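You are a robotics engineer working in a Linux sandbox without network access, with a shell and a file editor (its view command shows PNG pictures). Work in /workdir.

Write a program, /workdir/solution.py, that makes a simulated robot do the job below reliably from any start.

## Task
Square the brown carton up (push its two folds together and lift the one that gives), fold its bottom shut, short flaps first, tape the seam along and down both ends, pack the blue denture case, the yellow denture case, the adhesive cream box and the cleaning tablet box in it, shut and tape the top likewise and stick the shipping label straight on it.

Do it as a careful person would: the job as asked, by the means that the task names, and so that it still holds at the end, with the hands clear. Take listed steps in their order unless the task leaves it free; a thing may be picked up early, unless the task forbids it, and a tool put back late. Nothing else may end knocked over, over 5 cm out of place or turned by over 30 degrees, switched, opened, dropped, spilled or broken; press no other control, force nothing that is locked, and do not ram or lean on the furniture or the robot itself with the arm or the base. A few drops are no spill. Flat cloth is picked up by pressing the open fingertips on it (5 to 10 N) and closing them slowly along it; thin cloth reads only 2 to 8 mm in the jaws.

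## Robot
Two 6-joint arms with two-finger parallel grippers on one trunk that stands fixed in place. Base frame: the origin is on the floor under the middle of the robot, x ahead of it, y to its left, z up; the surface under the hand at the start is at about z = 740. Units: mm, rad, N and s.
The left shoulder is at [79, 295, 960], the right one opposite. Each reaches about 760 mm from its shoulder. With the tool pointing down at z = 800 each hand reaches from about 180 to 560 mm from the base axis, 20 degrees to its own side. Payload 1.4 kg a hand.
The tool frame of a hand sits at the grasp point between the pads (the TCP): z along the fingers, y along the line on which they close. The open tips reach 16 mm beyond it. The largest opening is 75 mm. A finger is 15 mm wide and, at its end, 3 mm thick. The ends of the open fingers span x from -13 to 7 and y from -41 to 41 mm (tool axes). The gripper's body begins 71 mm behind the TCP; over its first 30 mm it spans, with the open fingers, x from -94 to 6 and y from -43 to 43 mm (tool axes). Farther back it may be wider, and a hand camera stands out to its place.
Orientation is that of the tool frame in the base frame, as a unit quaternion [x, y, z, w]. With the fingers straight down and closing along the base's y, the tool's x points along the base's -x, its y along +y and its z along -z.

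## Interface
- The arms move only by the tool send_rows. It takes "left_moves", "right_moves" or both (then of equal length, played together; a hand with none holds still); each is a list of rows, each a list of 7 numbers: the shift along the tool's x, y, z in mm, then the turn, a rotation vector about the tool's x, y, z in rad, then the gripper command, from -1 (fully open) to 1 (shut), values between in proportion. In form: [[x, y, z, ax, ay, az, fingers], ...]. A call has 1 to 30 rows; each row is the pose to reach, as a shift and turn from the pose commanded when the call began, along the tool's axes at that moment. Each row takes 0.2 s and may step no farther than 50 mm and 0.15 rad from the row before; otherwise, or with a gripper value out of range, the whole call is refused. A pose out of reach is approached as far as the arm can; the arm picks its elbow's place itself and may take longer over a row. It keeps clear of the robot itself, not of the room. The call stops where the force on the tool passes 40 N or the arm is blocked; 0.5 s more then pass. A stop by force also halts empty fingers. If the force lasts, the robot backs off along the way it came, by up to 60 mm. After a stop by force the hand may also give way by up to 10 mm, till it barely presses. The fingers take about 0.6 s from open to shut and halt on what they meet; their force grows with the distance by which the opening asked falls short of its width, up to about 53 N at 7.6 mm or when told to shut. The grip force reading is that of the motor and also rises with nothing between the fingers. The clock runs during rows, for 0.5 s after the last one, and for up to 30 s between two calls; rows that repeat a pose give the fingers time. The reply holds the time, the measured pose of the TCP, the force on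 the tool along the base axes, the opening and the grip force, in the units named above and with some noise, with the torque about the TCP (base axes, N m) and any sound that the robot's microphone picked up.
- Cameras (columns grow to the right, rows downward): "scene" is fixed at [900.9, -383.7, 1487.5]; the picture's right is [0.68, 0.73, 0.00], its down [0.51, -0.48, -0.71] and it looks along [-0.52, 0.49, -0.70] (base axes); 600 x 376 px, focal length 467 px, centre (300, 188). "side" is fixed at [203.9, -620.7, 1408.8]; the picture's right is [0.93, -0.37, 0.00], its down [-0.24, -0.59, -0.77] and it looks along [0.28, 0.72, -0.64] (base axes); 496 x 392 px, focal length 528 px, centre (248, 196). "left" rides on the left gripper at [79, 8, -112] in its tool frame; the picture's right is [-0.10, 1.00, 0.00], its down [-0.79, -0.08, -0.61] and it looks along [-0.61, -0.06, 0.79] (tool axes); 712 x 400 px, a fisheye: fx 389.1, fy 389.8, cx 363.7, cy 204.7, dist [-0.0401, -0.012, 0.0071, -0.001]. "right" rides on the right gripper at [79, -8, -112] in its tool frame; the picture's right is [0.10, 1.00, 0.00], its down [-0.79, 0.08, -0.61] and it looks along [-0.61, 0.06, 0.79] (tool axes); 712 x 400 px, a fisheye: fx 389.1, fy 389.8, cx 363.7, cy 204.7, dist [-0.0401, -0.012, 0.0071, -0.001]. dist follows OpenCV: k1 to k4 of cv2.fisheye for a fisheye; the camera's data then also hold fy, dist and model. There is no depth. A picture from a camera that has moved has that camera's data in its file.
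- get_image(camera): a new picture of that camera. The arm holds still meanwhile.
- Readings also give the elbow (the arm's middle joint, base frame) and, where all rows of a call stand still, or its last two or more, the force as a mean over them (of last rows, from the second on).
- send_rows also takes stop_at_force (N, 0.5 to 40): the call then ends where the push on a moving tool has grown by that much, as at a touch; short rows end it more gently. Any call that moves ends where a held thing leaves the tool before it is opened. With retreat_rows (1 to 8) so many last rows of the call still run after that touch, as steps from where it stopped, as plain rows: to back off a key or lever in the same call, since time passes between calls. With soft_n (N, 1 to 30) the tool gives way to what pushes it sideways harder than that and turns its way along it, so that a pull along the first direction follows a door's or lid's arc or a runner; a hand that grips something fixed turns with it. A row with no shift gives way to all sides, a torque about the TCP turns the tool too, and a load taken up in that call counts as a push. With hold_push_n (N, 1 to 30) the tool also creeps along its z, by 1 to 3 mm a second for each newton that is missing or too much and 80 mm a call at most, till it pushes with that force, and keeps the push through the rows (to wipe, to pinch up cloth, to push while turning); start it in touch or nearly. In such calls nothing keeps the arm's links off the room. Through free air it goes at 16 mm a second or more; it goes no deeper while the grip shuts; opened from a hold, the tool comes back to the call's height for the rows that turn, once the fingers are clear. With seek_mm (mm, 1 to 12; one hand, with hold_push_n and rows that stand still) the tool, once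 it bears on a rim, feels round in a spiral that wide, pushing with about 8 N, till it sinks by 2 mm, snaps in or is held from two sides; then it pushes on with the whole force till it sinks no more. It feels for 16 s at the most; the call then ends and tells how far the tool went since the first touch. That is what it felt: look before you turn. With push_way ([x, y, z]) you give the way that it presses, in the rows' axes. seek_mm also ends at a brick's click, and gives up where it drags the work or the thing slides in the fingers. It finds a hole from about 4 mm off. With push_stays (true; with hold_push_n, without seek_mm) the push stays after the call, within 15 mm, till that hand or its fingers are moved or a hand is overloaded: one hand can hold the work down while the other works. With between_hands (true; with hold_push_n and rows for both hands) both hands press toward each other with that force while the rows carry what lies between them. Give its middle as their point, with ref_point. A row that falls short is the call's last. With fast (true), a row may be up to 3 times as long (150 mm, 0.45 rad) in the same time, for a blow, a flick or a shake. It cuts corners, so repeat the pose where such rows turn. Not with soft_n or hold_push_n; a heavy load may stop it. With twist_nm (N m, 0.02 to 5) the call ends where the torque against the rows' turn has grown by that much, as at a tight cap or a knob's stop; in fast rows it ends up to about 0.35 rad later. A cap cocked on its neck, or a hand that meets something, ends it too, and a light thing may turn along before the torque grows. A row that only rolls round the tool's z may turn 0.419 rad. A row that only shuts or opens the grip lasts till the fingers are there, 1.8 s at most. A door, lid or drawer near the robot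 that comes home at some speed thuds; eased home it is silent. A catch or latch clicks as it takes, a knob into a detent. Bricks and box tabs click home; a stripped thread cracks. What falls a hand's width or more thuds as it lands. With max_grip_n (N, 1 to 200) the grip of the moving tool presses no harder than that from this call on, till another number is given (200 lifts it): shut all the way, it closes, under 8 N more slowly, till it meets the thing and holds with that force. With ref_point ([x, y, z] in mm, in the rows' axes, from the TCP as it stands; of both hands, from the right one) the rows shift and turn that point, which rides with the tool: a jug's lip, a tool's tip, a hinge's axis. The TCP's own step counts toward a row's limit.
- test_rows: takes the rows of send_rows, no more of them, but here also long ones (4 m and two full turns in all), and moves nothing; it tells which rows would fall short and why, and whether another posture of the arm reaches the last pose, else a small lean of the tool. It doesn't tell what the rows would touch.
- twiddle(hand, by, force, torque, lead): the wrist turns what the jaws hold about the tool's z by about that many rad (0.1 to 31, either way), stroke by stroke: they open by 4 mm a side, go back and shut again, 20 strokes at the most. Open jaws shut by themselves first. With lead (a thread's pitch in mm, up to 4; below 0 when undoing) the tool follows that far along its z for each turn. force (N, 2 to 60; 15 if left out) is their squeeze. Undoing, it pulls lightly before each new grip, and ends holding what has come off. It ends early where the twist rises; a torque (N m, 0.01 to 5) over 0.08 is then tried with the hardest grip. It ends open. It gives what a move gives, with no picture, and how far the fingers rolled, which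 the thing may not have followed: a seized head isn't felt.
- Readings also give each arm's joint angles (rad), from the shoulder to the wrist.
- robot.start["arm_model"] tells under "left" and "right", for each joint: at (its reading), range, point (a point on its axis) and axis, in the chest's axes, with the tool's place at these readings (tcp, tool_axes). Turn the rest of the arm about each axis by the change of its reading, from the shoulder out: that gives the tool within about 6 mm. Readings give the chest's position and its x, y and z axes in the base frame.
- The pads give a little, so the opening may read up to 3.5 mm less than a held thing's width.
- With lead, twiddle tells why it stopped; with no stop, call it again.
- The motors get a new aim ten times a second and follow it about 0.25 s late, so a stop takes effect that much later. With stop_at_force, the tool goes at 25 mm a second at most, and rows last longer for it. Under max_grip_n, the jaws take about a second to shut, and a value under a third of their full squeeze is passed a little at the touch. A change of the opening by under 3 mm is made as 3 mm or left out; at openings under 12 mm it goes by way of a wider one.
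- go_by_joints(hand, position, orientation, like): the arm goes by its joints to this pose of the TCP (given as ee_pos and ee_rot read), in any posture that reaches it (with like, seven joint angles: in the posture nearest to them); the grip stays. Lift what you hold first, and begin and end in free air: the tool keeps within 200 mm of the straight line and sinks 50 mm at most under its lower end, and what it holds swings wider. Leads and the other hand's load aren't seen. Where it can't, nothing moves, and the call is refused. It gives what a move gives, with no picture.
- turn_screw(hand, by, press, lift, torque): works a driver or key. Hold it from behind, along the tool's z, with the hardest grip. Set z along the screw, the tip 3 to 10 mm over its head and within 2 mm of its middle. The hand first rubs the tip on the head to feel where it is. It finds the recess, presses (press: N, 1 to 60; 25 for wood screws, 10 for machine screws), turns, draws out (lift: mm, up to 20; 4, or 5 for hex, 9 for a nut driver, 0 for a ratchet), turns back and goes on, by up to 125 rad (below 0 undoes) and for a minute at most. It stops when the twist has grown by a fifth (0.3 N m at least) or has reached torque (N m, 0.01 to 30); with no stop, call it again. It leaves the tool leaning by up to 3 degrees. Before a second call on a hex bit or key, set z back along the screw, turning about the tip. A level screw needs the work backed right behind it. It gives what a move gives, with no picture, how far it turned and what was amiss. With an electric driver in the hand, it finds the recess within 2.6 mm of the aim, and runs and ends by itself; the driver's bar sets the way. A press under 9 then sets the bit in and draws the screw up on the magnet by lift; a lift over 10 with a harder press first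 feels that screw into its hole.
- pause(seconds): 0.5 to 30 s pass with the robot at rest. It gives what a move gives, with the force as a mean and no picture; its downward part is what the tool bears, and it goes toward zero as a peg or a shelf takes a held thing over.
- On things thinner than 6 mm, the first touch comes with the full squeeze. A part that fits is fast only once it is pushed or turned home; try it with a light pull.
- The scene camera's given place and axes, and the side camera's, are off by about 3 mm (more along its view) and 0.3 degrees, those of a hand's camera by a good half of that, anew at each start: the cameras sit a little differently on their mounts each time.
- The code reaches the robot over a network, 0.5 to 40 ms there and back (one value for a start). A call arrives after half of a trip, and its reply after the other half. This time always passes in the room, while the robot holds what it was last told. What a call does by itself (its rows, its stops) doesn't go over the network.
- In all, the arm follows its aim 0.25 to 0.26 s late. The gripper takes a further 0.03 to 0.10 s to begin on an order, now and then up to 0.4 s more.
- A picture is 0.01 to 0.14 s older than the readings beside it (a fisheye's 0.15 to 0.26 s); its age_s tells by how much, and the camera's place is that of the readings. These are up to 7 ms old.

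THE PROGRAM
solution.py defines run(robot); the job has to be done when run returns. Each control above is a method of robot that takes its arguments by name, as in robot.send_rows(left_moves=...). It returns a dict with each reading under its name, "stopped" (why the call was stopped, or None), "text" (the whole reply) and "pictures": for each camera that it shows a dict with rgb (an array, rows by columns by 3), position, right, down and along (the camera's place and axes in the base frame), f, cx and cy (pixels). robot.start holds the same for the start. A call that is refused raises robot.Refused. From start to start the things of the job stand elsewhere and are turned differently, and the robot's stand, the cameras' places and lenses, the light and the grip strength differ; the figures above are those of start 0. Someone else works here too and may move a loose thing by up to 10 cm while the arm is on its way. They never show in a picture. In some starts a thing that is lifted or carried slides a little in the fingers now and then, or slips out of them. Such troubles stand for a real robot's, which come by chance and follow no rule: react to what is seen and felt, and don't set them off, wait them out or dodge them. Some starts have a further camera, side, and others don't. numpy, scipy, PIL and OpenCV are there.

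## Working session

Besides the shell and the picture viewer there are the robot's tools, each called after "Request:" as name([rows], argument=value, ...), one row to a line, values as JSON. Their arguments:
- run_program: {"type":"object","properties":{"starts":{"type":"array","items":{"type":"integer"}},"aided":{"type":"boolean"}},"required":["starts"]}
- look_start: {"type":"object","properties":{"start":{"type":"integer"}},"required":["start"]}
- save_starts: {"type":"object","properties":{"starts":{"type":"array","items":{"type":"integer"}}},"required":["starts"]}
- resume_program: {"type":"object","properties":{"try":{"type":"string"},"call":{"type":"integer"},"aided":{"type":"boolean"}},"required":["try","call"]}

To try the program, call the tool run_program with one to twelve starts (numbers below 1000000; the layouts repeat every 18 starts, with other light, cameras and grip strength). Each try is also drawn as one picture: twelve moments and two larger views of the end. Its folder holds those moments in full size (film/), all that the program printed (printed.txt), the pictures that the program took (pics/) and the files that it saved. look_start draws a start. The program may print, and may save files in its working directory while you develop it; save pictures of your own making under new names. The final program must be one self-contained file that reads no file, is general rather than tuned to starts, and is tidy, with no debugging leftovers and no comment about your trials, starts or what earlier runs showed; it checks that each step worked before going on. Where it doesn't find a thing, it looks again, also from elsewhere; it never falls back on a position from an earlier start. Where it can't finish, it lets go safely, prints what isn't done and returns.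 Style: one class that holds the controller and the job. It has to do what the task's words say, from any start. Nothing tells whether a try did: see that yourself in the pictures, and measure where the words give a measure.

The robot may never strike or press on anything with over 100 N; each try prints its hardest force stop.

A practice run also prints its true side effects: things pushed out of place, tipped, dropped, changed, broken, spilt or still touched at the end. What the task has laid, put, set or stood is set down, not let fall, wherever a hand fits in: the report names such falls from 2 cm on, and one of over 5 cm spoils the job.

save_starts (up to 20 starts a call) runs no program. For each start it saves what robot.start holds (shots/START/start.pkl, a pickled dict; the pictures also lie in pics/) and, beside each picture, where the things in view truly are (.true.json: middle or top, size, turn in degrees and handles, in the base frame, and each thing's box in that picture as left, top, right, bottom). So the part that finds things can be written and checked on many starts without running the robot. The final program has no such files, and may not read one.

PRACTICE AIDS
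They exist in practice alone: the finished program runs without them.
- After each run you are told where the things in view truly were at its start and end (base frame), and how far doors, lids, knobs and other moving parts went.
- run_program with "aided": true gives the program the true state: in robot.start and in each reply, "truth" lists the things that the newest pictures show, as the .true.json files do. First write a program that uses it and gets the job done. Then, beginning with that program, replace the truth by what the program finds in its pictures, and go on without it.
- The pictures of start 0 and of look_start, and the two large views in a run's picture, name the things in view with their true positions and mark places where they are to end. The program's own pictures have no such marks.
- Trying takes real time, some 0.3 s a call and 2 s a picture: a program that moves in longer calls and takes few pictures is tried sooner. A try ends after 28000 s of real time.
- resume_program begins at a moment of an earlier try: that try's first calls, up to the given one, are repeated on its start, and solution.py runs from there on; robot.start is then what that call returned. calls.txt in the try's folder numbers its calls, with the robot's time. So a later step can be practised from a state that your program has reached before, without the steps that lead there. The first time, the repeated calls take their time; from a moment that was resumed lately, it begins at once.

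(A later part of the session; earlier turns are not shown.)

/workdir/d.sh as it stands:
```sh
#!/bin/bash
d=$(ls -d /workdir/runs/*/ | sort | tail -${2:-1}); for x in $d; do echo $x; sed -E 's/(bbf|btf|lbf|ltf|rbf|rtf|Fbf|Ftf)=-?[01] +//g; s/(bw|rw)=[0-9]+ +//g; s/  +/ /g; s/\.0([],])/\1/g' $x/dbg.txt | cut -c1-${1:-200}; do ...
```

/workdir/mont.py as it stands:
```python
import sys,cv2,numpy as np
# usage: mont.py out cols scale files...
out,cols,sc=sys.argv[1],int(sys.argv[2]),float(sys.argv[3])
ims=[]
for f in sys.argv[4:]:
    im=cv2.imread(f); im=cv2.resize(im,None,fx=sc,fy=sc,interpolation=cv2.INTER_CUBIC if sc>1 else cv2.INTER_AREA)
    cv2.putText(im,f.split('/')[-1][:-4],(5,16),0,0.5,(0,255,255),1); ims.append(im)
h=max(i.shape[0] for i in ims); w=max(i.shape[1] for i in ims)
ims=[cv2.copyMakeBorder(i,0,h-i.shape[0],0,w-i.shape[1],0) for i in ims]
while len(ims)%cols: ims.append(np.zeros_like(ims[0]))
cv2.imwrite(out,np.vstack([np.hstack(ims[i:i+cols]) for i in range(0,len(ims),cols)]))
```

```bash
cd /workdir; ./d.sh 150 | grep -v transit; d=$(ls -d runs/*/ | tail -1); python3 mont.py v/a.png 2 1.0 $(ls $d/pics/*scene.png | tail -2)
```

```text
/workdir/runs/028_start5/
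hoist [((array([ 45. , -29.23, 12.8 ]), np.float64(-2.5139471858145246)), 'left', -1), ((array([ 36.82, -22.21, 0.02]), np.float64(28.116270540135865)
in lw=89 ([395, 104, 742], -85, 0)
shut bbf=-29 lw=88 ([402, 105, 748], -85, 5)
shut l p [311.7 97.5 944.1] err [2.8 1. 2.3] [-0.1 -1.3 0.6] F [-2.9 0.1 -0.3] op 2.7 
2 bbf=-30 lw=86 ([338, 99, 793], -85, 29) ('in', [336, 99, 876], -85.0)
2 l p [ 333.4 96.7 1007.6] err [10.7 -1.6 10.6] [-0.1 -4. -0. ] F [-2.8 -0.8 -1.5] op 2.7 
3 bbf=-13 lw=84 ([207, 98, 869], -86, 76) ('in', [267, 102, 927], -86.0)
3 l p [ 340.4 101.2 1019.8] err [-0.7 1.1 -3.3] [ 0.8 -0.4 -0.2] F [-0.8 -0.2 1.5] op 2.7 
4 bbf=-13 lw=84 ([208, 97, 859], -85, 77) ('in', [268, 101, 916], -85.0)
4 l p [ 341.1 100.1 1009. ] err [0. 0. 0.9] [ 0.5 -0.3 -0.1] F [-0.1 -0.6 -0.4] op 2.7 
5 bbf=-9 lw=84 ([237, 96, 858], -85, 81) ('in', [301, 101, 911], -85.0)
5 l p [377.4 103.7 996.9] err [-4.5 0.8 -2.3] [0.2 0.3 0.2] F [0. 0.2 0.7] op 2.7 
6 bbf=-4 lw=84 ([265, 96, 859], -85, 88) ('in', [335, 102, 904], -85.0)
6 l p [414.1 105.4 981.7] err [-6.2 -0.2 -0.9] [-0.2 1. 0.2] F [ 0.7 0.4 -0. ] op 2.7 
7 bbf=3 btf=3 lw=84 ([291, 96, 872], -84, 96) ('in', [366, 103, 907], -84.0)
7 l p [444.9 109.4 974.4] err [-9.9 1.3 15.4] [-0.4 0.4 1.1] F [ 2.6 -1.4 -6.1] op 2.7 
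open bbf=-5 lw=84 ([286, 94, 859], -84, 90) ('in', [357, 102, 901], -84.0)
free bbf=-5 lw=84 ([286, 94, 859], -84, 90) ('in', [357, 102, 901], -84.0)
[357. 102. 860.] [-0.1 0.99 -0. ]
pair [ 49. -41. 9. -30. 29. 1. -3. 23. 93. -4. -3. 1. 13.] 8.905751508041986
-20 bbf=-5 lw=84 ([286, 94, 859], -84, 90) ('in', [357, 102, 901], -84.0)
0 bbf=-5 lbf=2 lw=84 rbf=4 ([285, 95, 859], -84, 90) ('in', [356, 103, 901], -84.0)
20 bbf=-5 lbf=9 lw=85 rbf=15 ([287, 91, 859], -85, 90) ('in', [359, 97, 901], -85.0)
40 bbf=-5 lbf=16 lw=86 rbf=30 ([292, 86, 859], -87, 90) ('in', [364, 89, 901], -87.0)
60 bbf=-5 lbf=42 lw=86 rbf=50 ([292, 86, 859], -87, 90) ('in', [364, 89, 901], -87.0)
80 bbf=-5 lbf=67 lw=86 rbf=68 ([292, 86, 859], -87, 90) ('in', [364, 89, 901], -87.0)
100 bbf=-5 lbf=94 lw=87 rbf=85 ([293, 85, 859], -87, 90) ('in', [364, 88, 901], -87.0)
120 bbf=-5 lbf=114 lw=87 rbf=103 ([293, 85, 859], -87, 90) ('in', [364, 88, 901], -87.0)
140 bbf=-5 lbf=128 lw=87 rbf=117 ([291, 85, 859], -87, 90) ('in', [363, 88, 901], -87.0)
held l p [343.5 151.4 891.5] err [ 17.4 -15.9 17.1] [-4.4 -4.7 -0.3] F [-0.7 2. -4.3] op 0.0 
held r p [354.8 44.3 887.8] err [ 4.8 12.3 15.7] [ 3.2 -2.2 0. ] F [-0.1 -0.6 -4.3] op 0.0 
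 bbf=-5 lbf=133 lw=87 rbf=124 ([290, 85, 859], -87, 90) ('in', [362, 88, 901], -87.0)
held bbf=-5 lbf=136 lw=87 rbf=124 ([290, 85, 859], -87, 90) ('in', [362, 88, 901], -87.0)
free bbf=-5 lbf=81 lw=87 rbf=74 ([287, 88, 859], -88, 90) ('in', [359, 91, 901], -88.0)
10s bbf=-5 lbf=81 lw=87 rbf=74 ([287, 88, 859], -88, 90) ('in', [359, 91, 901], -88.0)
10s bbf=-5 lbf=81 lw=87 rbf=74 ([287, 88, 859], -88, 90) ('in', [359, 91, 901], -88.0)
10s bbf=-5 lbf=81 lw=87 rbf=74 ([287, 88, 859], -88, 90) ('in', [359, 91, 901], -88.0)
```

View /workdir/v/a.png

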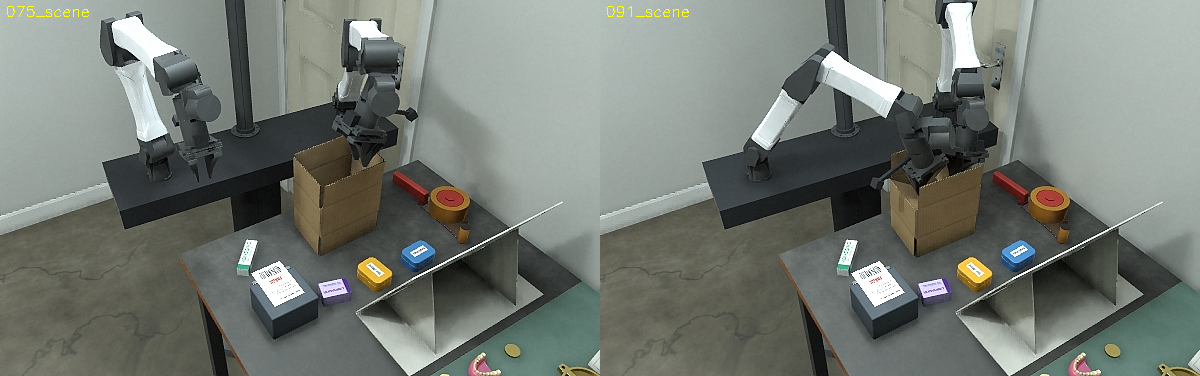

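```bash
cd /workdir && ls && wc -l src/*.py && cat b.sh d.sh && ls runs | tail -5 && tail -5 runs/028_start5/calls.txt
```

```text
__pycache__
b.sh
cal.pkl
d.sh
dbg.txt
e1.py
e10.py
e11.py
e12.py
e13.py
e2.py
e3.py
e4.py
e5.py
e6.py
e7.py
e8.py
e9.py
kin.py
lay.py
mont.py
okbad.pkl
pics
runs
shots
solution.py
src
start0
t_arm.py
t_body.py
t_body2.py
t_body3.py
t_cal.py
t_cal2.py
t_cam.py
t_grip.py
t_gun.py
t_ik.py
t_kp.py
t_reach.py
t_rect.py
t_turn.py
v
  292 src/base.py
   80 src/fold.py
   82 src/geo.py
   17 src/gun.py
   63 src/sq.py
    2 src/t5.py
  146 src/turn.py
  682 total
#!/bin/bash
cd /workdir; cat src/base.py "$@" > solution.py; python3 -m py_compile solution.py
#!/bin/bash
d=$(ls -d /workdir/runs/*/ | sort | tail -${2:-1}); for x in $d; do echo $x; sed -E 's/(bbf|btf|lbf|ltf|rbf|rtf|Fbf|Ftf)=-?[01] +//g; s/(bw|rw)=[0-9]+ +//g; s/  +/ /g; s/\.0([],])/\1/g' $x/dbg.txt | cut -c1-${1:-200}; done
024_start5
025_start5
026_start5
027_start5
028_start5
75 168.0 s send_rows
76 169.3 s send_rows
77 179.9 s pause
78 190.4 s pause
79 200.9 s pause
```

```bash
cd /workdir && cat src/base.py src/geo.py
```

```text
import json, pickle
import cv2
import numpy as np
from scipy.spatial.transform import Rotation as Rot

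np.set_printoptions(precision=2, suppress=True, linewidth=200)
HANDS = ("left", "right")
SIDE = {"left": 1.0, "right": -1.0}
EX, EY, EZ = np.eye(3)
TABLE = 740.0
Q_MIN = np.array([-2.583, -1.536, 0.035, -1.536, 0.035, -2.059])
Q_MAX = np.array([3.019, 2.059, 3.054, 1.536, 3.107, 2.059])
rad, deg = np.radians, np.degrees


def vec(*a):
    return np.array(a, float)


def unit(v):
    v = np.asarray(v, float)
    return v / np.linalg.norm(v)


def rot(axis, degrees):
    return Rot.from_rotvec(unit(axis) * rad(degrees)).as_matrix()


def rotvec(R):
    return Rot.from_matrix(R).as_rotvec()


def frame(z, y):
    z = unit(z)
    y = unit(np.asarray(y, float) - z * np.dot(y, z))
    return np.column_stack([np.cross(y, z), y, z])


DOWN = frame(-EZ, EY)


def down(yaw=0.0, pitch=0.0, roll=0.0):
    """yaw about the vertical, pitch: fingers lean forward, roll about the fingers (anticlockwise from above)."""
    return rot(EZ, yaw) @ rot(EY, -pitch) @ rot(EZ, roll) @ DOWN


def fk(hand, q):
    s = SIDE[hand]
    B = rot(EZ, -s * deg(q[0]))
    pts = [vec(60, 300 * s, 960) + B @ vec(20, 0, 0)]
    A = B @ rot(EY, deg(q[1]))
    pts.append(pts[-1] + A @ vec(0, 0, 264))
    A = A @ rot(EY, deg(q[2]))
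    pts.append(pts[-1] + A @ vec(-60, 0, 245))
    A = A @ rot(EY, deg(q[3]))
    pts.append(pts[-1] + A @ vec(0, 0, 74))
    R = A @ rot(EX, -s * (deg(q[4]) - 90)) @ rot(EZ, -s * deg(q[5]))
    return pts[-1] + R @ vec(44, 0, 166.3), R, pts


def ik(hand, p, R):
    """Joint angles and the margin (rad) to the nearest joint limit; negative when out of reach."""
    s = SIDE[hand]
    w = p - R @ vec(44, 0, 166.3) - vec(60, 300 * s, 960)
    a = np.arctan2(w[1], w[0])
    M = rot(EZ, -deg(a)) @ R
    phi = np.arctan2(M[0, 2], M[2, 2])
    if phi < -0.5:
        phi += 2 * np.pi
    b = np.arcsin(np.clip(-M[1, 2], -1, 1))
    N = (rot(EY, deg(phi)) @ rot(EX, deg(b))).T @ M
    r = np.hypot(w[0], w[1]) - 20 - 74 * np.sin(phi)
    h = w[2] - 74 * np.cos(phi)
    fore = np.hypot(245, 60)
    d = np.hypot(r, h)
    c = (d * d - 264 ** 2 - fore ** 2) / (2 * 264 * fore)
    e = np.arccos(np.clip(c, -1, 1))
    q2 = np.arctan2(r, h) - np.arctan2(fore * np.sin(e), 264 + fore * np.cos(e))
    q3 = e + np.arctan2(60, 245)
    q = vec(-s * a, q2, q3, phi - q2 - q3, np.pi / 2 - s * b, -s * np.arctan2(N[1, 0], N[0, 0]))
    margin = min(np.min(q - Q_MIN), np.min(Q_MAX - q), (264 + fore - d) / 100)
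    return q, margin


KP = np.array([80, 80, 80, 10, 10, 10.0])
RUB = np.array([0.8, 1.0, 1.0, 0.15, 0.12, 0.08])


def jacobian(hand, q, at=None):
    """Motion (m, rad) of a point that rides with the tool, for each joint."""
    p, R, _ = fk(hand, q)
    r = np.zeros(3) if at is None else R.T @ (at - p)
    J = np.zeros((6, 6))
    for i in range(6):
        p1, R1, _ = fk(hand, q + np.eye(6)[i] * 1e-5)
        J[:3, i], J[3:, i] = (p1 + R1 @ r - p - R @ r) * 100, rotvec(R1 @ R.T) * 1e5
    return J


def bear(hand, p, R, *loads):
    """The pose to command so that the tool stands at p, R while it exerts the forces (force, point)."""
    q = ik(hand, p, R)[0]
    return fk(hand, q + sum(jacobian(hand, q, at)[:3].T @ F for F, at in loads) / KP)[:2]


def project(pic, pts):
    pts = np.asarray(pts, float)
    d = pts - pic["position"]
    x, y, z = d @ pic["right"], d @ pic["down"], d @ pic["along"]
    if pic.get("model") == "fisheye":
        r = np.hypot(x, y) + 1e-9
        t = np.arctan2(r, z)
        k = pic["dist"]
        g = t * (1 + k[0] * t ** 2 + k[1] * t ** 4 + k[2] * t ** 6 + k[3] * t ** 8) / r
    else:
        g = 1 / np.maximum(z, 1e-6)
    return np.stack([pic["cx"] + pic["f"] * x * g, pic["cy"] + pic.get("fy", pic["f"]) * y * g], -1)


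def rays(pic, px):
    px = np.asarray(px, float)
    x, y = (px[..., 0] - pic["cx"]) / pic["f"], (px[..., 1] - pic["cy"]) / pic.get("fy", pic["f"])
    z = np.ones_like(x)
    if pic.get("model") == "fisheye":
        r = np.hypot(x, y) + 1e-9
        t, k = r.copy(), pic["dist"]
        for _ in range(8):
            t = r / (1 + k[0] * t ** 2 + k[1] * t ** 4 + k[2] * t ** 6 + k[3] * t ** 8)
        x, y, z = x / r * np.sin(t), y / r * np.sin(t), np.cos(t)
    d = x[..., None] * pic["right"] + y[..., None] * pic["down"] + z[..., None] * pic["along"]
    return d / np.linalg.norm(d, axis=-1, keepdims=True)


def on_plane(pic, px, z):
    d = rays(pic, px)
    return pic["position"] + d * ((z - pic["position"][2]) / d[..., 2])[..., None]


def error(hand, p, R):
    """Shift and turn from the pose that the motors read to the true one."""
    s = SIDE[hand]
    w = p - R @ vec(44, 0, 166.3) - vec(60, 300 * s, 960)
    B = rot(EZ, deg(np.arctan2(w[1], w[0])))
    return B @ vec(0, 8 * s, -3), B @ rot(EY, 3.0) @ B.T


def to_true(hand, p, R):
    d, D = error(hand, p, R)
    return p + d, D @ R


def to_read(hand, p, R):
    a, A = p, R
    for _ in range(3):
        d, D = error(hand, a, A)
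        a, A = p - d, D.T @ R
    return a, A


DBG = open("dbg.txt", "w")


def say(*a):
    print(*a, file=DBG, flush=True)


class Base:
    def __init__(self, robot):
        self.robot = robot
        self.truth = {}
        self.log = []
        self.moves = []
        self.now = {}
        self.take(robot.start)
        self.cmd = {h: self.read(h) for h in HANDS}
        self.goal = {h: self.pose(h) for h in HANDS}
        self.grip = {h: 1 - 2 * min(self.now[h + "_opening"], 75) / 75 for h in HANDS}

    def take(self, reply):
        self.now = {**self.now, **reply}
        for t in reply.get("truth") or []:
            self.truth[t["name"].replace("brown carton ", "")] = t
        return reply

    def read(self, h):
        return vec(*self.now[h + "_ee_pos"]), Rot.from_quat(self.now[h + "_ee_rot"]).as_matrix()

    def pose(self, h):
        return to_true(h, *self.read(h))

    def look(self, *cameras, tag=""):
        for camera in cameras:
            r = self.take(self.robot.get_image(camera=camera))
            self.log.append((tag, camera, self.now))
        return r["pictures"][camera]

    def dump(self):
        pickle.dump(self.log, open("log.pkl", "wb"))
        pickle.dump(self.moves, open("moves.pkl", "wb"))

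    def felt(self, h, at=None, *loads):
        q = ik(h, *self.read(h))[0]
        tau = KP * (ik(h, *self.cmd[h])[0] - q) - sum(jacobian(h, q, a)[:3].T @ F for F, a in loads)
        return np.linalg.lstsq(jacobian(h, q, at)[:3].T / RUB[:, None], tau / RUB, rcond=None)[0]

    def show(self, tag, hands=HANDS):
        for h in hands:
            p, R = self.pose(h)
            say(tag, h[0], "p", p.round(1), "err", (p - self.goal[h][0]).round(1), deg(rotvec(R @ self.goal[h][1].T)).round(1), "F", self.felt(h).round(1),
                "op", self.now[h + "_opening"], "STOP" if self.now["stopped"] else "")

    def angles(self, tag=""):
        fresh = {t["name"].replace("brown carton ", ""): t for t in self.now.get("truth") or []}
        say(tag, "  ".join("".join(w[0] for w in n.split()).replace("fb", "Fb").replace("ft", "Ft") + "=%d" % t["now"] for n, t in sorted(fresh.items()) if "now" in t and "door" not in n),
            *[(t["centre"], t["yaw"], t["tilt"]) for n, t in fresh.items() if n == "brown carton"], *[("in", t["top"], t["yaw"]) for n, t in fresh.items() if n == "inside"])

    def swing(self, h, p, R, g=None, **kw):
        """Goes to a pose along a straight line in joint space."""
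        q0, q1 = ik(h, *self.goal[h])[0], ik(h, p, R)[0]
        n = int(np.max(np.abs(q1 - q0)) / 0.08) + 1
        return self.move(**{h: [(*fk(h, q0 + (q1 - q0) * k / n)[:2], g) for k in range(1, n + 1)]}, **kw)

    def sync(self, h, p=None, R=None):
        a, A = self.pose(h)
        p, R = a if p is None else p, A if R is None else R
        a, A = to_read(h, p, R)
        self.take(self.robot.go_by_joints(hand=h, position=[*map(float, a)], orientation=[*map(float, Rot.from_matrix(A).as_quat())]))
        self.goal[h], self.cmd[h] = (p, R), (a, A)

    def wait(self, s):
        self.take(self.robot.pause(seconds=s))

    def settle(self, h, rounds=2):
        p, R = self.goal[h]
        for _ in range(rounds):
            a, A = self.pose(h)
            self.move(**{h: (self.goal[h][0] + 0.9 * (p - a), R @ A.T @ self.goal[h][1])})

    def move(self, left=None, right=None, step=30.0, turn=0.14, **opts):
        """Each hand gets a list of waypoints (p, R, grip); None keeps the former value."""
        ways = {h: ([w] if isinstance(w, tuple) else w) for h, w in (("left", left), ("right", right)) if w is not None}
        last = {h: (*self.goal[h], self.grip[h]) for h in ways}
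        rows = {h: [] for h in ways}
        for i in range(max(len(w) for w in ways.values())):
            goal, n = {}, 1
            for h, w in ways.items():
                g = tuple(w[min(i, len(w) - 1)]) + (None, None)
                goal[h] = tuple(b if a is None else a for a, b in zip(g[:3], last[h]))
                n = max(n, np.linalg.norm(goal[h][0] - last[h][0]) / step, np.linalg.norm(rotvec(last[h][1].T @ goal[h][1])) / turn)
            n = int(np.ceil(n - 1e-6))
            for h in ways:
                (p0, R0, _), (p1, R1, g) = last[h], goal[h]
                w = rotvec(R0.T @ R1)
                rows[h] += [(p0 + (p1 - p0) * k / n, R0 @ Rot.from_rotvec(w * k / n).as_matrix(), g) for k in range(1, n + 1)]
                last[h] = goal[h]
        total = len(next(iter(rows.values())))
        size = int(np.ceil(total / np.ceil(total / 30)))
        for h in rows:
            m = min(ik(h, *to_read(h, p, R))[1] for p, R, g in rows[h])
            if m < 0:
                say("OUT OF REACH", h, m, deg(ik(h, *to_read(h, *rows[h][-1][:2]))[0]))
        for i in range(0, total, size):
            args = {}
            for h in rows:
                p0, R0 = self.cmd[h]
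                args[h + "_moves"] = [[*map(float, R0.T @ (a - p0)), *map(float, rotvec(R0.T @ A)), float(g)] for p, R, g in rows[h][i:i + size] for a, A in [to_read(h, p, R)]]
            before = dict(self.cmd)
            self.take(self.robot.send_rows(**args, **opts))
            for h in rows:
                p, R, self.grip[h] = rows[h][i:i + size][-1]
                self.goal[h], self.cmd[h] = (p, R), to_read(h, p, R)
            self.moves.append((before, dict(self.cmd), args, opts, {k: v for k, v in self.now.items() if k not in ("pictures", "arm_model")}))
            extra = [l for l in self.now["text"].split("\n") if not l.startswith(("time", "left_", "right_", "chest", "left joints", "right joints", "stops so far"))]
            if extra:
                say("TEXT", *extra)
            if self.now["stopped"] or "out of reach" in self.now["text"]:
                say("STOPPED", self.now["stopped"])
                for h in rows:
                    self.cmd[h], self.goal[h] = self.read(h), self.pose(h)
                return False
        return True


def truepic(r, cam):
    pic = dict(r["pictures"][cam])
    if cam in HANDS:
        pr, Rr = vec(*r[cam + "_ee_pos"]), Rot.from_quat(r[cam + "_ee_rot"]).as_matrix()
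        d, D = error(cam, pr, Rr)
        pic["position"] = pr + d + D @ (pic["position"] - pr)
        for k in ("right", "down", "along"):
            pic[k] = D @ pic[k]
    return pic


def turns(axis, angles):
    return Rot.from_rotvec(np.multiply.outer(angles, axis)).as_matrix()


def chain(hand, q):
    """For rows of joint angles: the tool's place and axes, the axes behind joint 4, and shoulder, elbow, joint 4 and wrist."""
    s = SIDE[hand]
    B = turns(EZ, -s * q[:, 0])
    pts = [vec(60, 300 * s, 960) + B @ vec(20, 0, 0)]
    for angle, link in zip(np.cumsum(q[:, 1:4], 1).T, (vec(0, 0, 264), vec(-60, 0, 245), vec(0, 0, 74))):
        A = B @ turns(EY, angle)
        pts.append(pts[-1] + A @ link)
    R = A @ turns(EX, -s * (q[:, 4] - np.pi / 2)) @ turns(EZ, -s * q[:, 5])
    return pts[-1] + R @ vec(44, 0, 166.3), R, A, pts


def solve(hand, p, R):
    """For rows of poses: the joint angles, and the margin (rad) to the nearest limit, negative when out of reach."""
    s = SIDE[hand]
    w = p - R @ vec(44, 0, 166.3) - vec(60, 300 * s, 960)
    a = np.arctan2(w[:, 1], w[:, 0])
    M = turns(EZ, -a) @ R
    phi = (np.arctan2(M[:, 0, 2], M[:, 2, 2]) + 0.5) % (2 * np.pi) - 0.5
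    b = np.arcsin(np.clip(-M[:, 1, 2], -1, 1))
    N = turns(EX, -b) @ turns(EY, -phi) @ M
    r, h = np.hypot(w[:, 0], w[:, 1]) - 20 - 74 * np.sin(phi), w[:, 2] - 74 * np.cos(phi)
    fore, d = np.hypot(245, 60), np.hypot(r, h)
    e = np.arccos(np.clip((d * d - 264 ** 2 - fore ** 2) / (2 * 264 * fore), -1, 1))
    q2 = np.arctan2(r, h) - np.arctan2(fore * np.sin(e), 264 + fore * np.cos(e))
    q3 = e + np.arctan2(60, 245)
    q = np.column_stack([-s * a, q2, q3, phi - q2 - q3, np.pi / 2 - s * b, -s * np.arctan2(N[:, 1, 0], N[:, 0, 0])])
    return q, np.minimum(np.minimum(q - Q_MIN, Q_MAX - q).min(1), (264 + fore - d) / 100)


FINGER = np.array([(-3, 1.5, 14, 2), (5, 1.5, 14, 2), (-10, 3, 4, 3), (4, 3, 4, 3), (-19, 4, -6, 4), (3, 4, -6, 4), (-27, 6, -18, 6), (1, 6, -18, 6),
                   (-35, 8, -30, 8), (-1, 8, -30, 8), (-43, 14, -50, 14), (-7, 14, -50, 14), (-84, 14, -63, 12)], float)
PALM = np.array([(x, y, -77, 12) for x in (-83, -44, -5) for y in (-32, 0, 32)] + [(-44, 0, -115, 30), (-44, 0, -150, 30), (-44, 0, -180, 32),
                (5, 0, -128, 9), (35, 0, -128, 9), (58, 0, -128, 9), (86, 0, -126, 21)], float)
TIPS = 8


def balls(hand, p, R, opening):
    """Spheres that cover the arm at rows of poses, the fingertips first; and the margin to the joint limits."""
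    q, margin = solve(hand, p, R)
    fingers = np.stack([FINGER + (0, opening / 2, 0, 0), (FINGER + (0, opening / 2, 0, 0)) * (1, -1, 1, 1)], 1).reshape(-1, 4)
    tool = np.vstack([fingers, PALM])
    _, _, A, (shoulder, elbow, j4, wrist) = chain(hand, q)
    rest = [(wrist - 62 * A[:, :, 0], 42), ((wrist + j4) / 2 - 45 * A[:, :, 0], 30), (j4, 45)]
    rest += [(j4 + (elbow - j4) * k, 42) for k in (0.25, 0.5, 0.75, 1)] + [(shoulder + (elbow - shoulder) * k, 38) for k in (0.5, 0.75)]
    centres = np.concatenate([p[:, None] + tool[:, :3] @ R.transpose(0, 2, 1), np.stack([c for c, r in rest], 1)], 1)
    return centres, np.r_[tool[:, 3], [r for c, r in rest]], margin


def box_gap(centres, radii, box):
    middle, axes, half = box
    d = np.abs((centres - middle) @ axes) - half
    return np.linalg.norm(np.maximum(d, 0), axis=-1) + np.minimum(d.max(-1), 0) - radii


def ball_gap(a, ra, b, rb):
    d = (a * a).sum(-1)[:, :, None] + (b * b).sum(-1)[:, None] - 2 * a @ b.transpose(0, 2, 1)
    return np.sqrt(np.maximum(d, 0)) - ra[:, None] - rb


BODY = [(vec(0, 0, 825), np.eye(3), vec(180, 430, 27)), (vec(0, 0, 1200), np.eye(3), vec(30, 30, 400))]


def search(score, low, high, rounds=6, size=80, seed=0):
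    """The parameters within the bounds that score highest."""
    rng = np.random.default_rng(seed)
    low, high = np.array(low, float), np.array(high, float)
    X = rng.uniform(low, high, (3 * size, len(low)))
    S = np.array([score(x) for x in X])
    for _ in range(rounds):
        top = np.argsort(-S)[:size // 6]
        X, S = X[top], S[top]
        spread = 0.6 * X.std(0) + 0.01 * (high - low)
        new = np.clip(X[rng.integers(len(X), size=size) ** 2 // len(X)] + spread * rng.normal(size=(size, len(low))), low, high)
        X, S = np.vstack([X, new]), np.r_[S, [score(x) for x in new]]
    return X[S.argmax()], S.max()
```

```bash
cd /workdir && cat src/sq.py src/turn.py
```

```text
TIP = vec(0, 0, 16)


def flatframe(T):
    f = T["front bottom flap"]
    v = vec(*f["axis"]); v[2] = 0; v = unit(v); u = np.cross(v, EZ)
    c = vec(*f["pivot"]) + 48 * u - 70 * v; c[2] = TABLE
    return c, u, v


def gcmd(opening):
    return 2 * (75 - opening) / 75 - 1


def at(h, t, R, F=(0, 0, 0), off=TIP):
    return bear(h, t - R @ off, R, (vec(*F), t))


def square(b, top=148, zl=0.0, zr=8.5, shift=90):
    OFF = {"left": TIP, "right": vec(0, -13, 16)}
    tip = lambda h: b.pose(h)[0] + b.pose(h)[1] @ OFF[h]
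    A = lambda h, t, F=(0, 0, 0): at(h, t, R[h], F, OFF[h])
    c, u, v = flatframe(b.truth)
    yaw = deg(np.arctan2(u[1], u[0]))
    R = {"left": rot(u, -30) @ down(yaw, 10), "right": rot(u, 20) @ down(yaw, 20)}
    P = {h: c + v * 190 * SIDE[h] for h in HANDS}
    b.move(left=A("left", P["left"] + EZ * 60) + (1,), right=A("right", P["right"] + EZ * 60) + (gcmd(26),))
    b.move(**{h: A(h, P[h] + EZ * 15) for h in HANDS}, step=15)
    b.move(**{h: A(h, P[h], (0, 0, -4)) for h in HANDS}, step=5)
    z0 = {h: tip(h)[2] for h in HANDS}
    Z = {"left": z0["left"] + zl, "right": z0["right"] + zr}
    off = {h: 0.0 for h in HANDS}
    for y in (187, 184, 181, 178, 174, 170, 166, 162):
        b.move(**{h: A(h, (c + v * y * SIDE[h]) * vec(1, 1, 0) + EZ * (Z[h] + off[h])) for h in HANDS}, step=5)
        for h in HANDS:
            off[h] += 0.7 * (Z[h] - tip(h)[2])
    T = {h: tip(h) for h in HANDS}
    say("tips", T, z0)
    L = lambda y, z, fy=0, fz=0: A("left", T["left"] + v * y + EZ * z, v * fy + EZ * fz)
    Rt = lambda y, z, fy=0, fz=0: A("right", T["right"] + v * y + EZ * z, v * fy + EZ * fz)
    b.move(left=L(0, 0, -7, -0.6), right=Rt(0, 0, 8, -1), step=8)
    b.move(right=Rt(0, 30, 8), step=8)
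    for f in (12, 16, 20, 23, 26, 29, 32, 35):
        b.move(left=L(0, 0, -f * 0.9, -2), right=Rt(0, 30, f, -0.08 * f), step=10); b.angles(f)
        if b.truth["left wall"]["now"] > 5:
            break
    arc = lambda a, s=0, fy=0, fz=0, dz=0: Rt(140 - 140 * np.cos(rad(a)) - s, 140 * np.sin(rad(a)) - 10 + dz, fy, fz)
    for a, f in ((17, 19), (24, 17), (32, 13), (40, 9), (50, 6), (60, 3)):
        b.move(left=L(0, 0, -f, -3), right=arc(a, 0, f, -f * np.tan(rad(a / 3)), 5), step=12); b.angles(a); b.show(a, ["right"])
    b.move(left=L(0, 4), right=arc(60))
    b.move(left=L(-shift, 4), right=arc(60, shift), step=10); b.show("shift"); b.angles()
    for a in (75, 90, 100):
        b.move(right=arc(a, shift, 1), step=10); b.show(a, ["right"]); b.angles()
    b.move(right=arc(100, shift, 1, -5, -3), step=5); b.show("press", ["right"]); b.angles()
    b.move(left=L(-shift + 20, 50), step=15)
    b.move(left=L(-shift + 60, 200))
    for a in (110, 120, 130, 138):
        b.move(right=arc(a, shift, 2, -3, 3), step=10); b.show(a, ["right"]); b.angles()
    b.wait(15)
    for a in (135, 120, 105, 90):
        b.move(right=arc(a, shift, 0, 0, 10), step=10); b.angles(a)
    b.move(right=arc(85, shift, 0, 0, 60), step=10); b.angles("free")


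def thing_boxes(T):
    out = []
    for n, t in T.items():
        if "size" in t and "centre" in t and len(t["size"]) == 3 and "carton" not in n and n != "label feeder":
            c, h = vec(*t["centre"]), vec(*t["size"]) / 2
            if n == "shipping label":
                c, h = c * (1, 1, 0) + (0, 0, 778) + rot(EZ, t["yaw"]) @ vec(0, 13, 0), vec(60, 72, 38)
            out.append((c, rot(EZ, t["yaw"]), h))
    return out


def room_gap(h, p, R, opening, boxes, table=True):
    c, r, m = balls(h, p, R, opening)
    g = min([m.min() * 150] + [box_gap(c, r, B).min() - 10 for B in BODY] + [box_gap(c, r, B).min() for B in boxes] + [(c[..., 2] - r).min() - TABLE if table else 1e3])
    return g, c, r


def plan_turn(c0, C0, c1, C1, boxes, grip, share=1.0):
    w = rotvec(C1 @ C0.T)
    ks = np.linspace(0, 1, 5)
    D = Rot.from_rotvec(ks[:, None] * w).as_matrix()
    Dh = Rot.from_rotvec(ks[:, None] * w * share).as_matrix()
    Cs = D @ C0
    cs = c0 + (c1 - c0) * ks[:, None]
    cs[:, 2] = TABLE + np.abs(Cs[:, 2, :]) @ vec(95, 70, 120)
    out = {}
    for h in HANDS:
        s = SIDE[h]
        wide = h == "right"
        def poses(x):
            y = vec(0, np.cos(rad(x[0])), np.sin(rad(x[0])))
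            R = Cs @ frame(-s * EX * np.cos(rad(x[1])) + np.cross(EX, y) * np.sin(rad(x[1])), y)
            if not wide:
                R = Rot.from_rotvec(ks[:, None] * w * x[3]).as_matrix() @ R[0] @ rot(EZ, x[2])
            return cs + Cs @ vec(95 * s, *grip) - R @ TIP, R
        def score(x):
            p, R = poses(x)
            g, c, r = room_gap(h, p, R, 70 * wide, boxes)
            loc = (c - cs[:, None]) @ Cs
            dist = np.linalg.norm(loc[0] - vec(95 * s, *grip), axis=-1)
            own = box_gap(loc, r, (np.zeros(3), np.eye(3), vec(95, 70, 120)))
            return min(g, (own[:, TIPS:] / np.minimum(dist[TIPS:] / 120, 1)).min(), 30 + 100 * (abs(np.cos(rad(x[0]))) - 0.7) if wide else 35 + 5 * x[3])
        x, sc = search(score, (-90, -70, -180, 0.3), (270, 70, 180, 1))
        say("turn", h, x, sc)
        out[h] = poses(x)
    return out, cs, Cs


def transit(b, h, p, R, boxes, g=None, extra=None):
    """Goes through free air along a curve in joint space that keeps clear of things."""
    o = HANDS[h == "left"]
    op = lambda k: (1 - b.grip[k]) * 37.5
    oc, orad, _ = balls(o, b.goal[o][0][None], b.goal[o][1][None], op(o))
    q0, q1 = ik(h, *b.goal[h])[0], ik(h, p, R)[0]
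    opening = max(op(h), 0 if g is None else (1 - g) * 37.5)
    def curve(x, n):
        t = np.linspace(0, 1, n)[:, None]
        return q0 + (q1 - q0) * t + 3 * t * (1 - t) * ((1 - t) * x[:6] + t * x[6:])
    def gaps(x):
        q = curve(x, 21)
        P, Rs = chain(h, q)[:2]
        c, r, m = balls(h, P, Rs, opening)
        m = np.minimum(m, np.minimum(q - Q_MIN, Q_MAX - q).min(1))
        if extra is not None:
            c, r = np.concatenate([c, P[:, None] + extra[:, :3] @ Rs.transpose(0, 2, 1)], 1), np.r_[r, extra[:, 3]]
        return np.min([m * 300, (c[..., 2] - r).min(1) - TABLE, ball_gap(c, r, oc, orad).min((1, 2))] + [box_gap(c, r, B).min(1) for B in BODY + boxes], 0), P
    def score(x):
        G, P = gaps(x)
        s = np.r_[0, np.cumsum(np.linalg.norm(np.diff(P, axis=0), axis=1))]
        want = np.minimum(35, np.minimum(G[0] + 0.25 * s, G[-1] + 0.25 * (s[-1] - s)))
        return min((G - want).min(), 0) - 3 * np.abs(x).sum() - s[-1] / 100
    x = np.zeros(12)
    if gaps(x)[0].min() < 35:
        best = score(x)
        for size in (0.4, 1.0):
            y, sc = search(score, [-size] * 12, [size] * 12, rounds=10, size=60)
            if sc > best:
                x, best = y, sc
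            if best > -15:
                break
        say("transit", h, round(best), gaps(x)[0].round())
    n = int(np.abs(np.diff(curve(x, 21), axis=0)).max(1).sum() / 0.07) + 2
    return b.move(**{h: [(a, A, g) for a, A in zip(*chain(h, curve(x, n)[1:])[:2])]}, step=45, turn=0.145)


def quarter(b, c0, C0, c1, C1, grip, squeeze=4):
    boxes = thing_boxes(b.truth)
    out, cs, Cs = plan_turn(c0, C0, c1, C1, boxes, grip)
    X = C0[:, 0]
    own = [(c0, C0, vec(95, 70, 120))]
    for h in HANDS:
        p, R = out[h]
        transit(b, h, p[0] + X * SIDE[h] * 30, R[0], boxes + own, gcmd(70 * (h == 'right')))
    def W(k, f, out_by=0, dz=0):
        return {h: bear(h, out[h][0][k] + Cs[k][:, 0] * SIDE[h] * out_by + EZ * dz, out[h][1][k], (-f * SIDE[h] * Cs[k][:, 0], out[h][0][k] + out[h][1][k] @ TIP)) for h in HANDS}
    b.move(**W(0, 0), step=8)
    b.move(**W(0, squeeze), step=8); b.show("pinch"); b.angles()
    for k in range(5):
        b.move(**W(k, squeeze, 0, 20), step=12, turn=0.08); b.angles(k)
    b.look("side", "scene")
    b.move(**W(4, squeeze, 0, -5), step=6); b.show("down"); b.angles()
    b.move(**W(4, 0, 30, -3), step=8); b.angles("free")


def hoist(b, c0, C0, end, c1, yaw1, sag=8):
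    """end: -1 bottom, +1 top flap. C0: carton axes with Y up. Stands the carton with that end up."""
    boxes = thing_boxes(b.truth)
    X, up, out = C0[:, 0], C0[:, 1], C0[:, 2] * end
    axis = np.cross(out, up)
    dyaw = yaw1 - deg(np.arctan2(-out[1], -out[0]))
    hinge0 = c0 + up * 70 + out * 48
    back = rot(EZ, dyaw) @ -out
    hinge1 = c1 * (1, 1, 0) + EZ * (TABLE + 168) + back * 70
    ks = np.array([0, 0, 0.5, 1, 1, 1, 1, 1])
    edge = hinge1 - back * 140 - EZ * 168
    arc = [edge + back * (140 * np.sin(a) - 168 * np.cos(a)) + EZ * (168 * np.sin(a) + 140 * np.cos(a)) for a in rad((57, 57, 68, 79, 90))]
    top = arc[0] + EZ * 18
    hinges = np.array([hinge0, hinge0 + EZ * 30, (hinge0 + top) / 2 + EZ * 25, top] + [a + EZ * 3 for a in arc[1:]])
    def poses(x, side):
        bend, slant, along = x
        R0 = frame(-out * np.cos(rad(slant)) + X * np.sin(rad(slant)), up * side)
        tilt = bend + (90 - bend) * ks
        D = turns(EZ, rad(dyaw * ks)) @ turns(axis, rad(tilt))
        p, R = hinges + D @ (out * 48 + X * along), D @ R0
        p[0] = hinge0 + out * 70 + X * along + D[0] @ (-out * 22 + up * (38 * np.tan(rad(bend)) + 20 - 37))
        return p, R
    def score(x, h, side):
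        p, R = poses(x, side)
        g, c, r = room_gap(h, p, R, 40, boxes)
        c0_, r0_, _ = balls(h, p[:1], R[:1], 75)
        walls = min(box_gap(c0_, r0_, (c0 + X * s * 95, C0, vec(2, 70, 118))).min() for s in (-1, 1))
        return min(g, walls + 15, box_gap(c0_[:, 26:], r0_[26:], (c0, C0, vec(95, 70, 120))).min(), 45) - 0.3 * x[0] - 0.1 * abs(x[2])
    found = [(search(lambda x: score(x, h, side), (10, -60, -40), (45, 60, 40), rounds=4, size=42), h, side) for h in HANDS for side in (-1, 1)]
    say("hoist", found)
    (x, sc), h, side = max(found, key=lambda f: f[0][1])
    p, R = poses(x, side)
    transit(b, h, p[0] - R[0][:, 2] * 60, R[0], boxes + [(c0, C0, vec(95, 70, 120))], -1)
    b.move(**{h: (p[0], R[0])}, step=15); b.angles("in")
    b.move(**{h: [(p[1], R[1], -0.5)] + [(None, None, 1)] * 4}, step=10); b.angles("shut"); b.show("shut", [h])
    for k in range(2, 8):
        b.move(**{h: (p[k], R[k])}, step=12, turn=0.08); b.angles(k); b.show(k, [h])
    b.move(**{h: [(None, None, 0.2)] * 3}); b.angles("open")
    b.move(**{h: (p[7] + EZ * 70,)}, step=15); b.angles("free")
    return h
```

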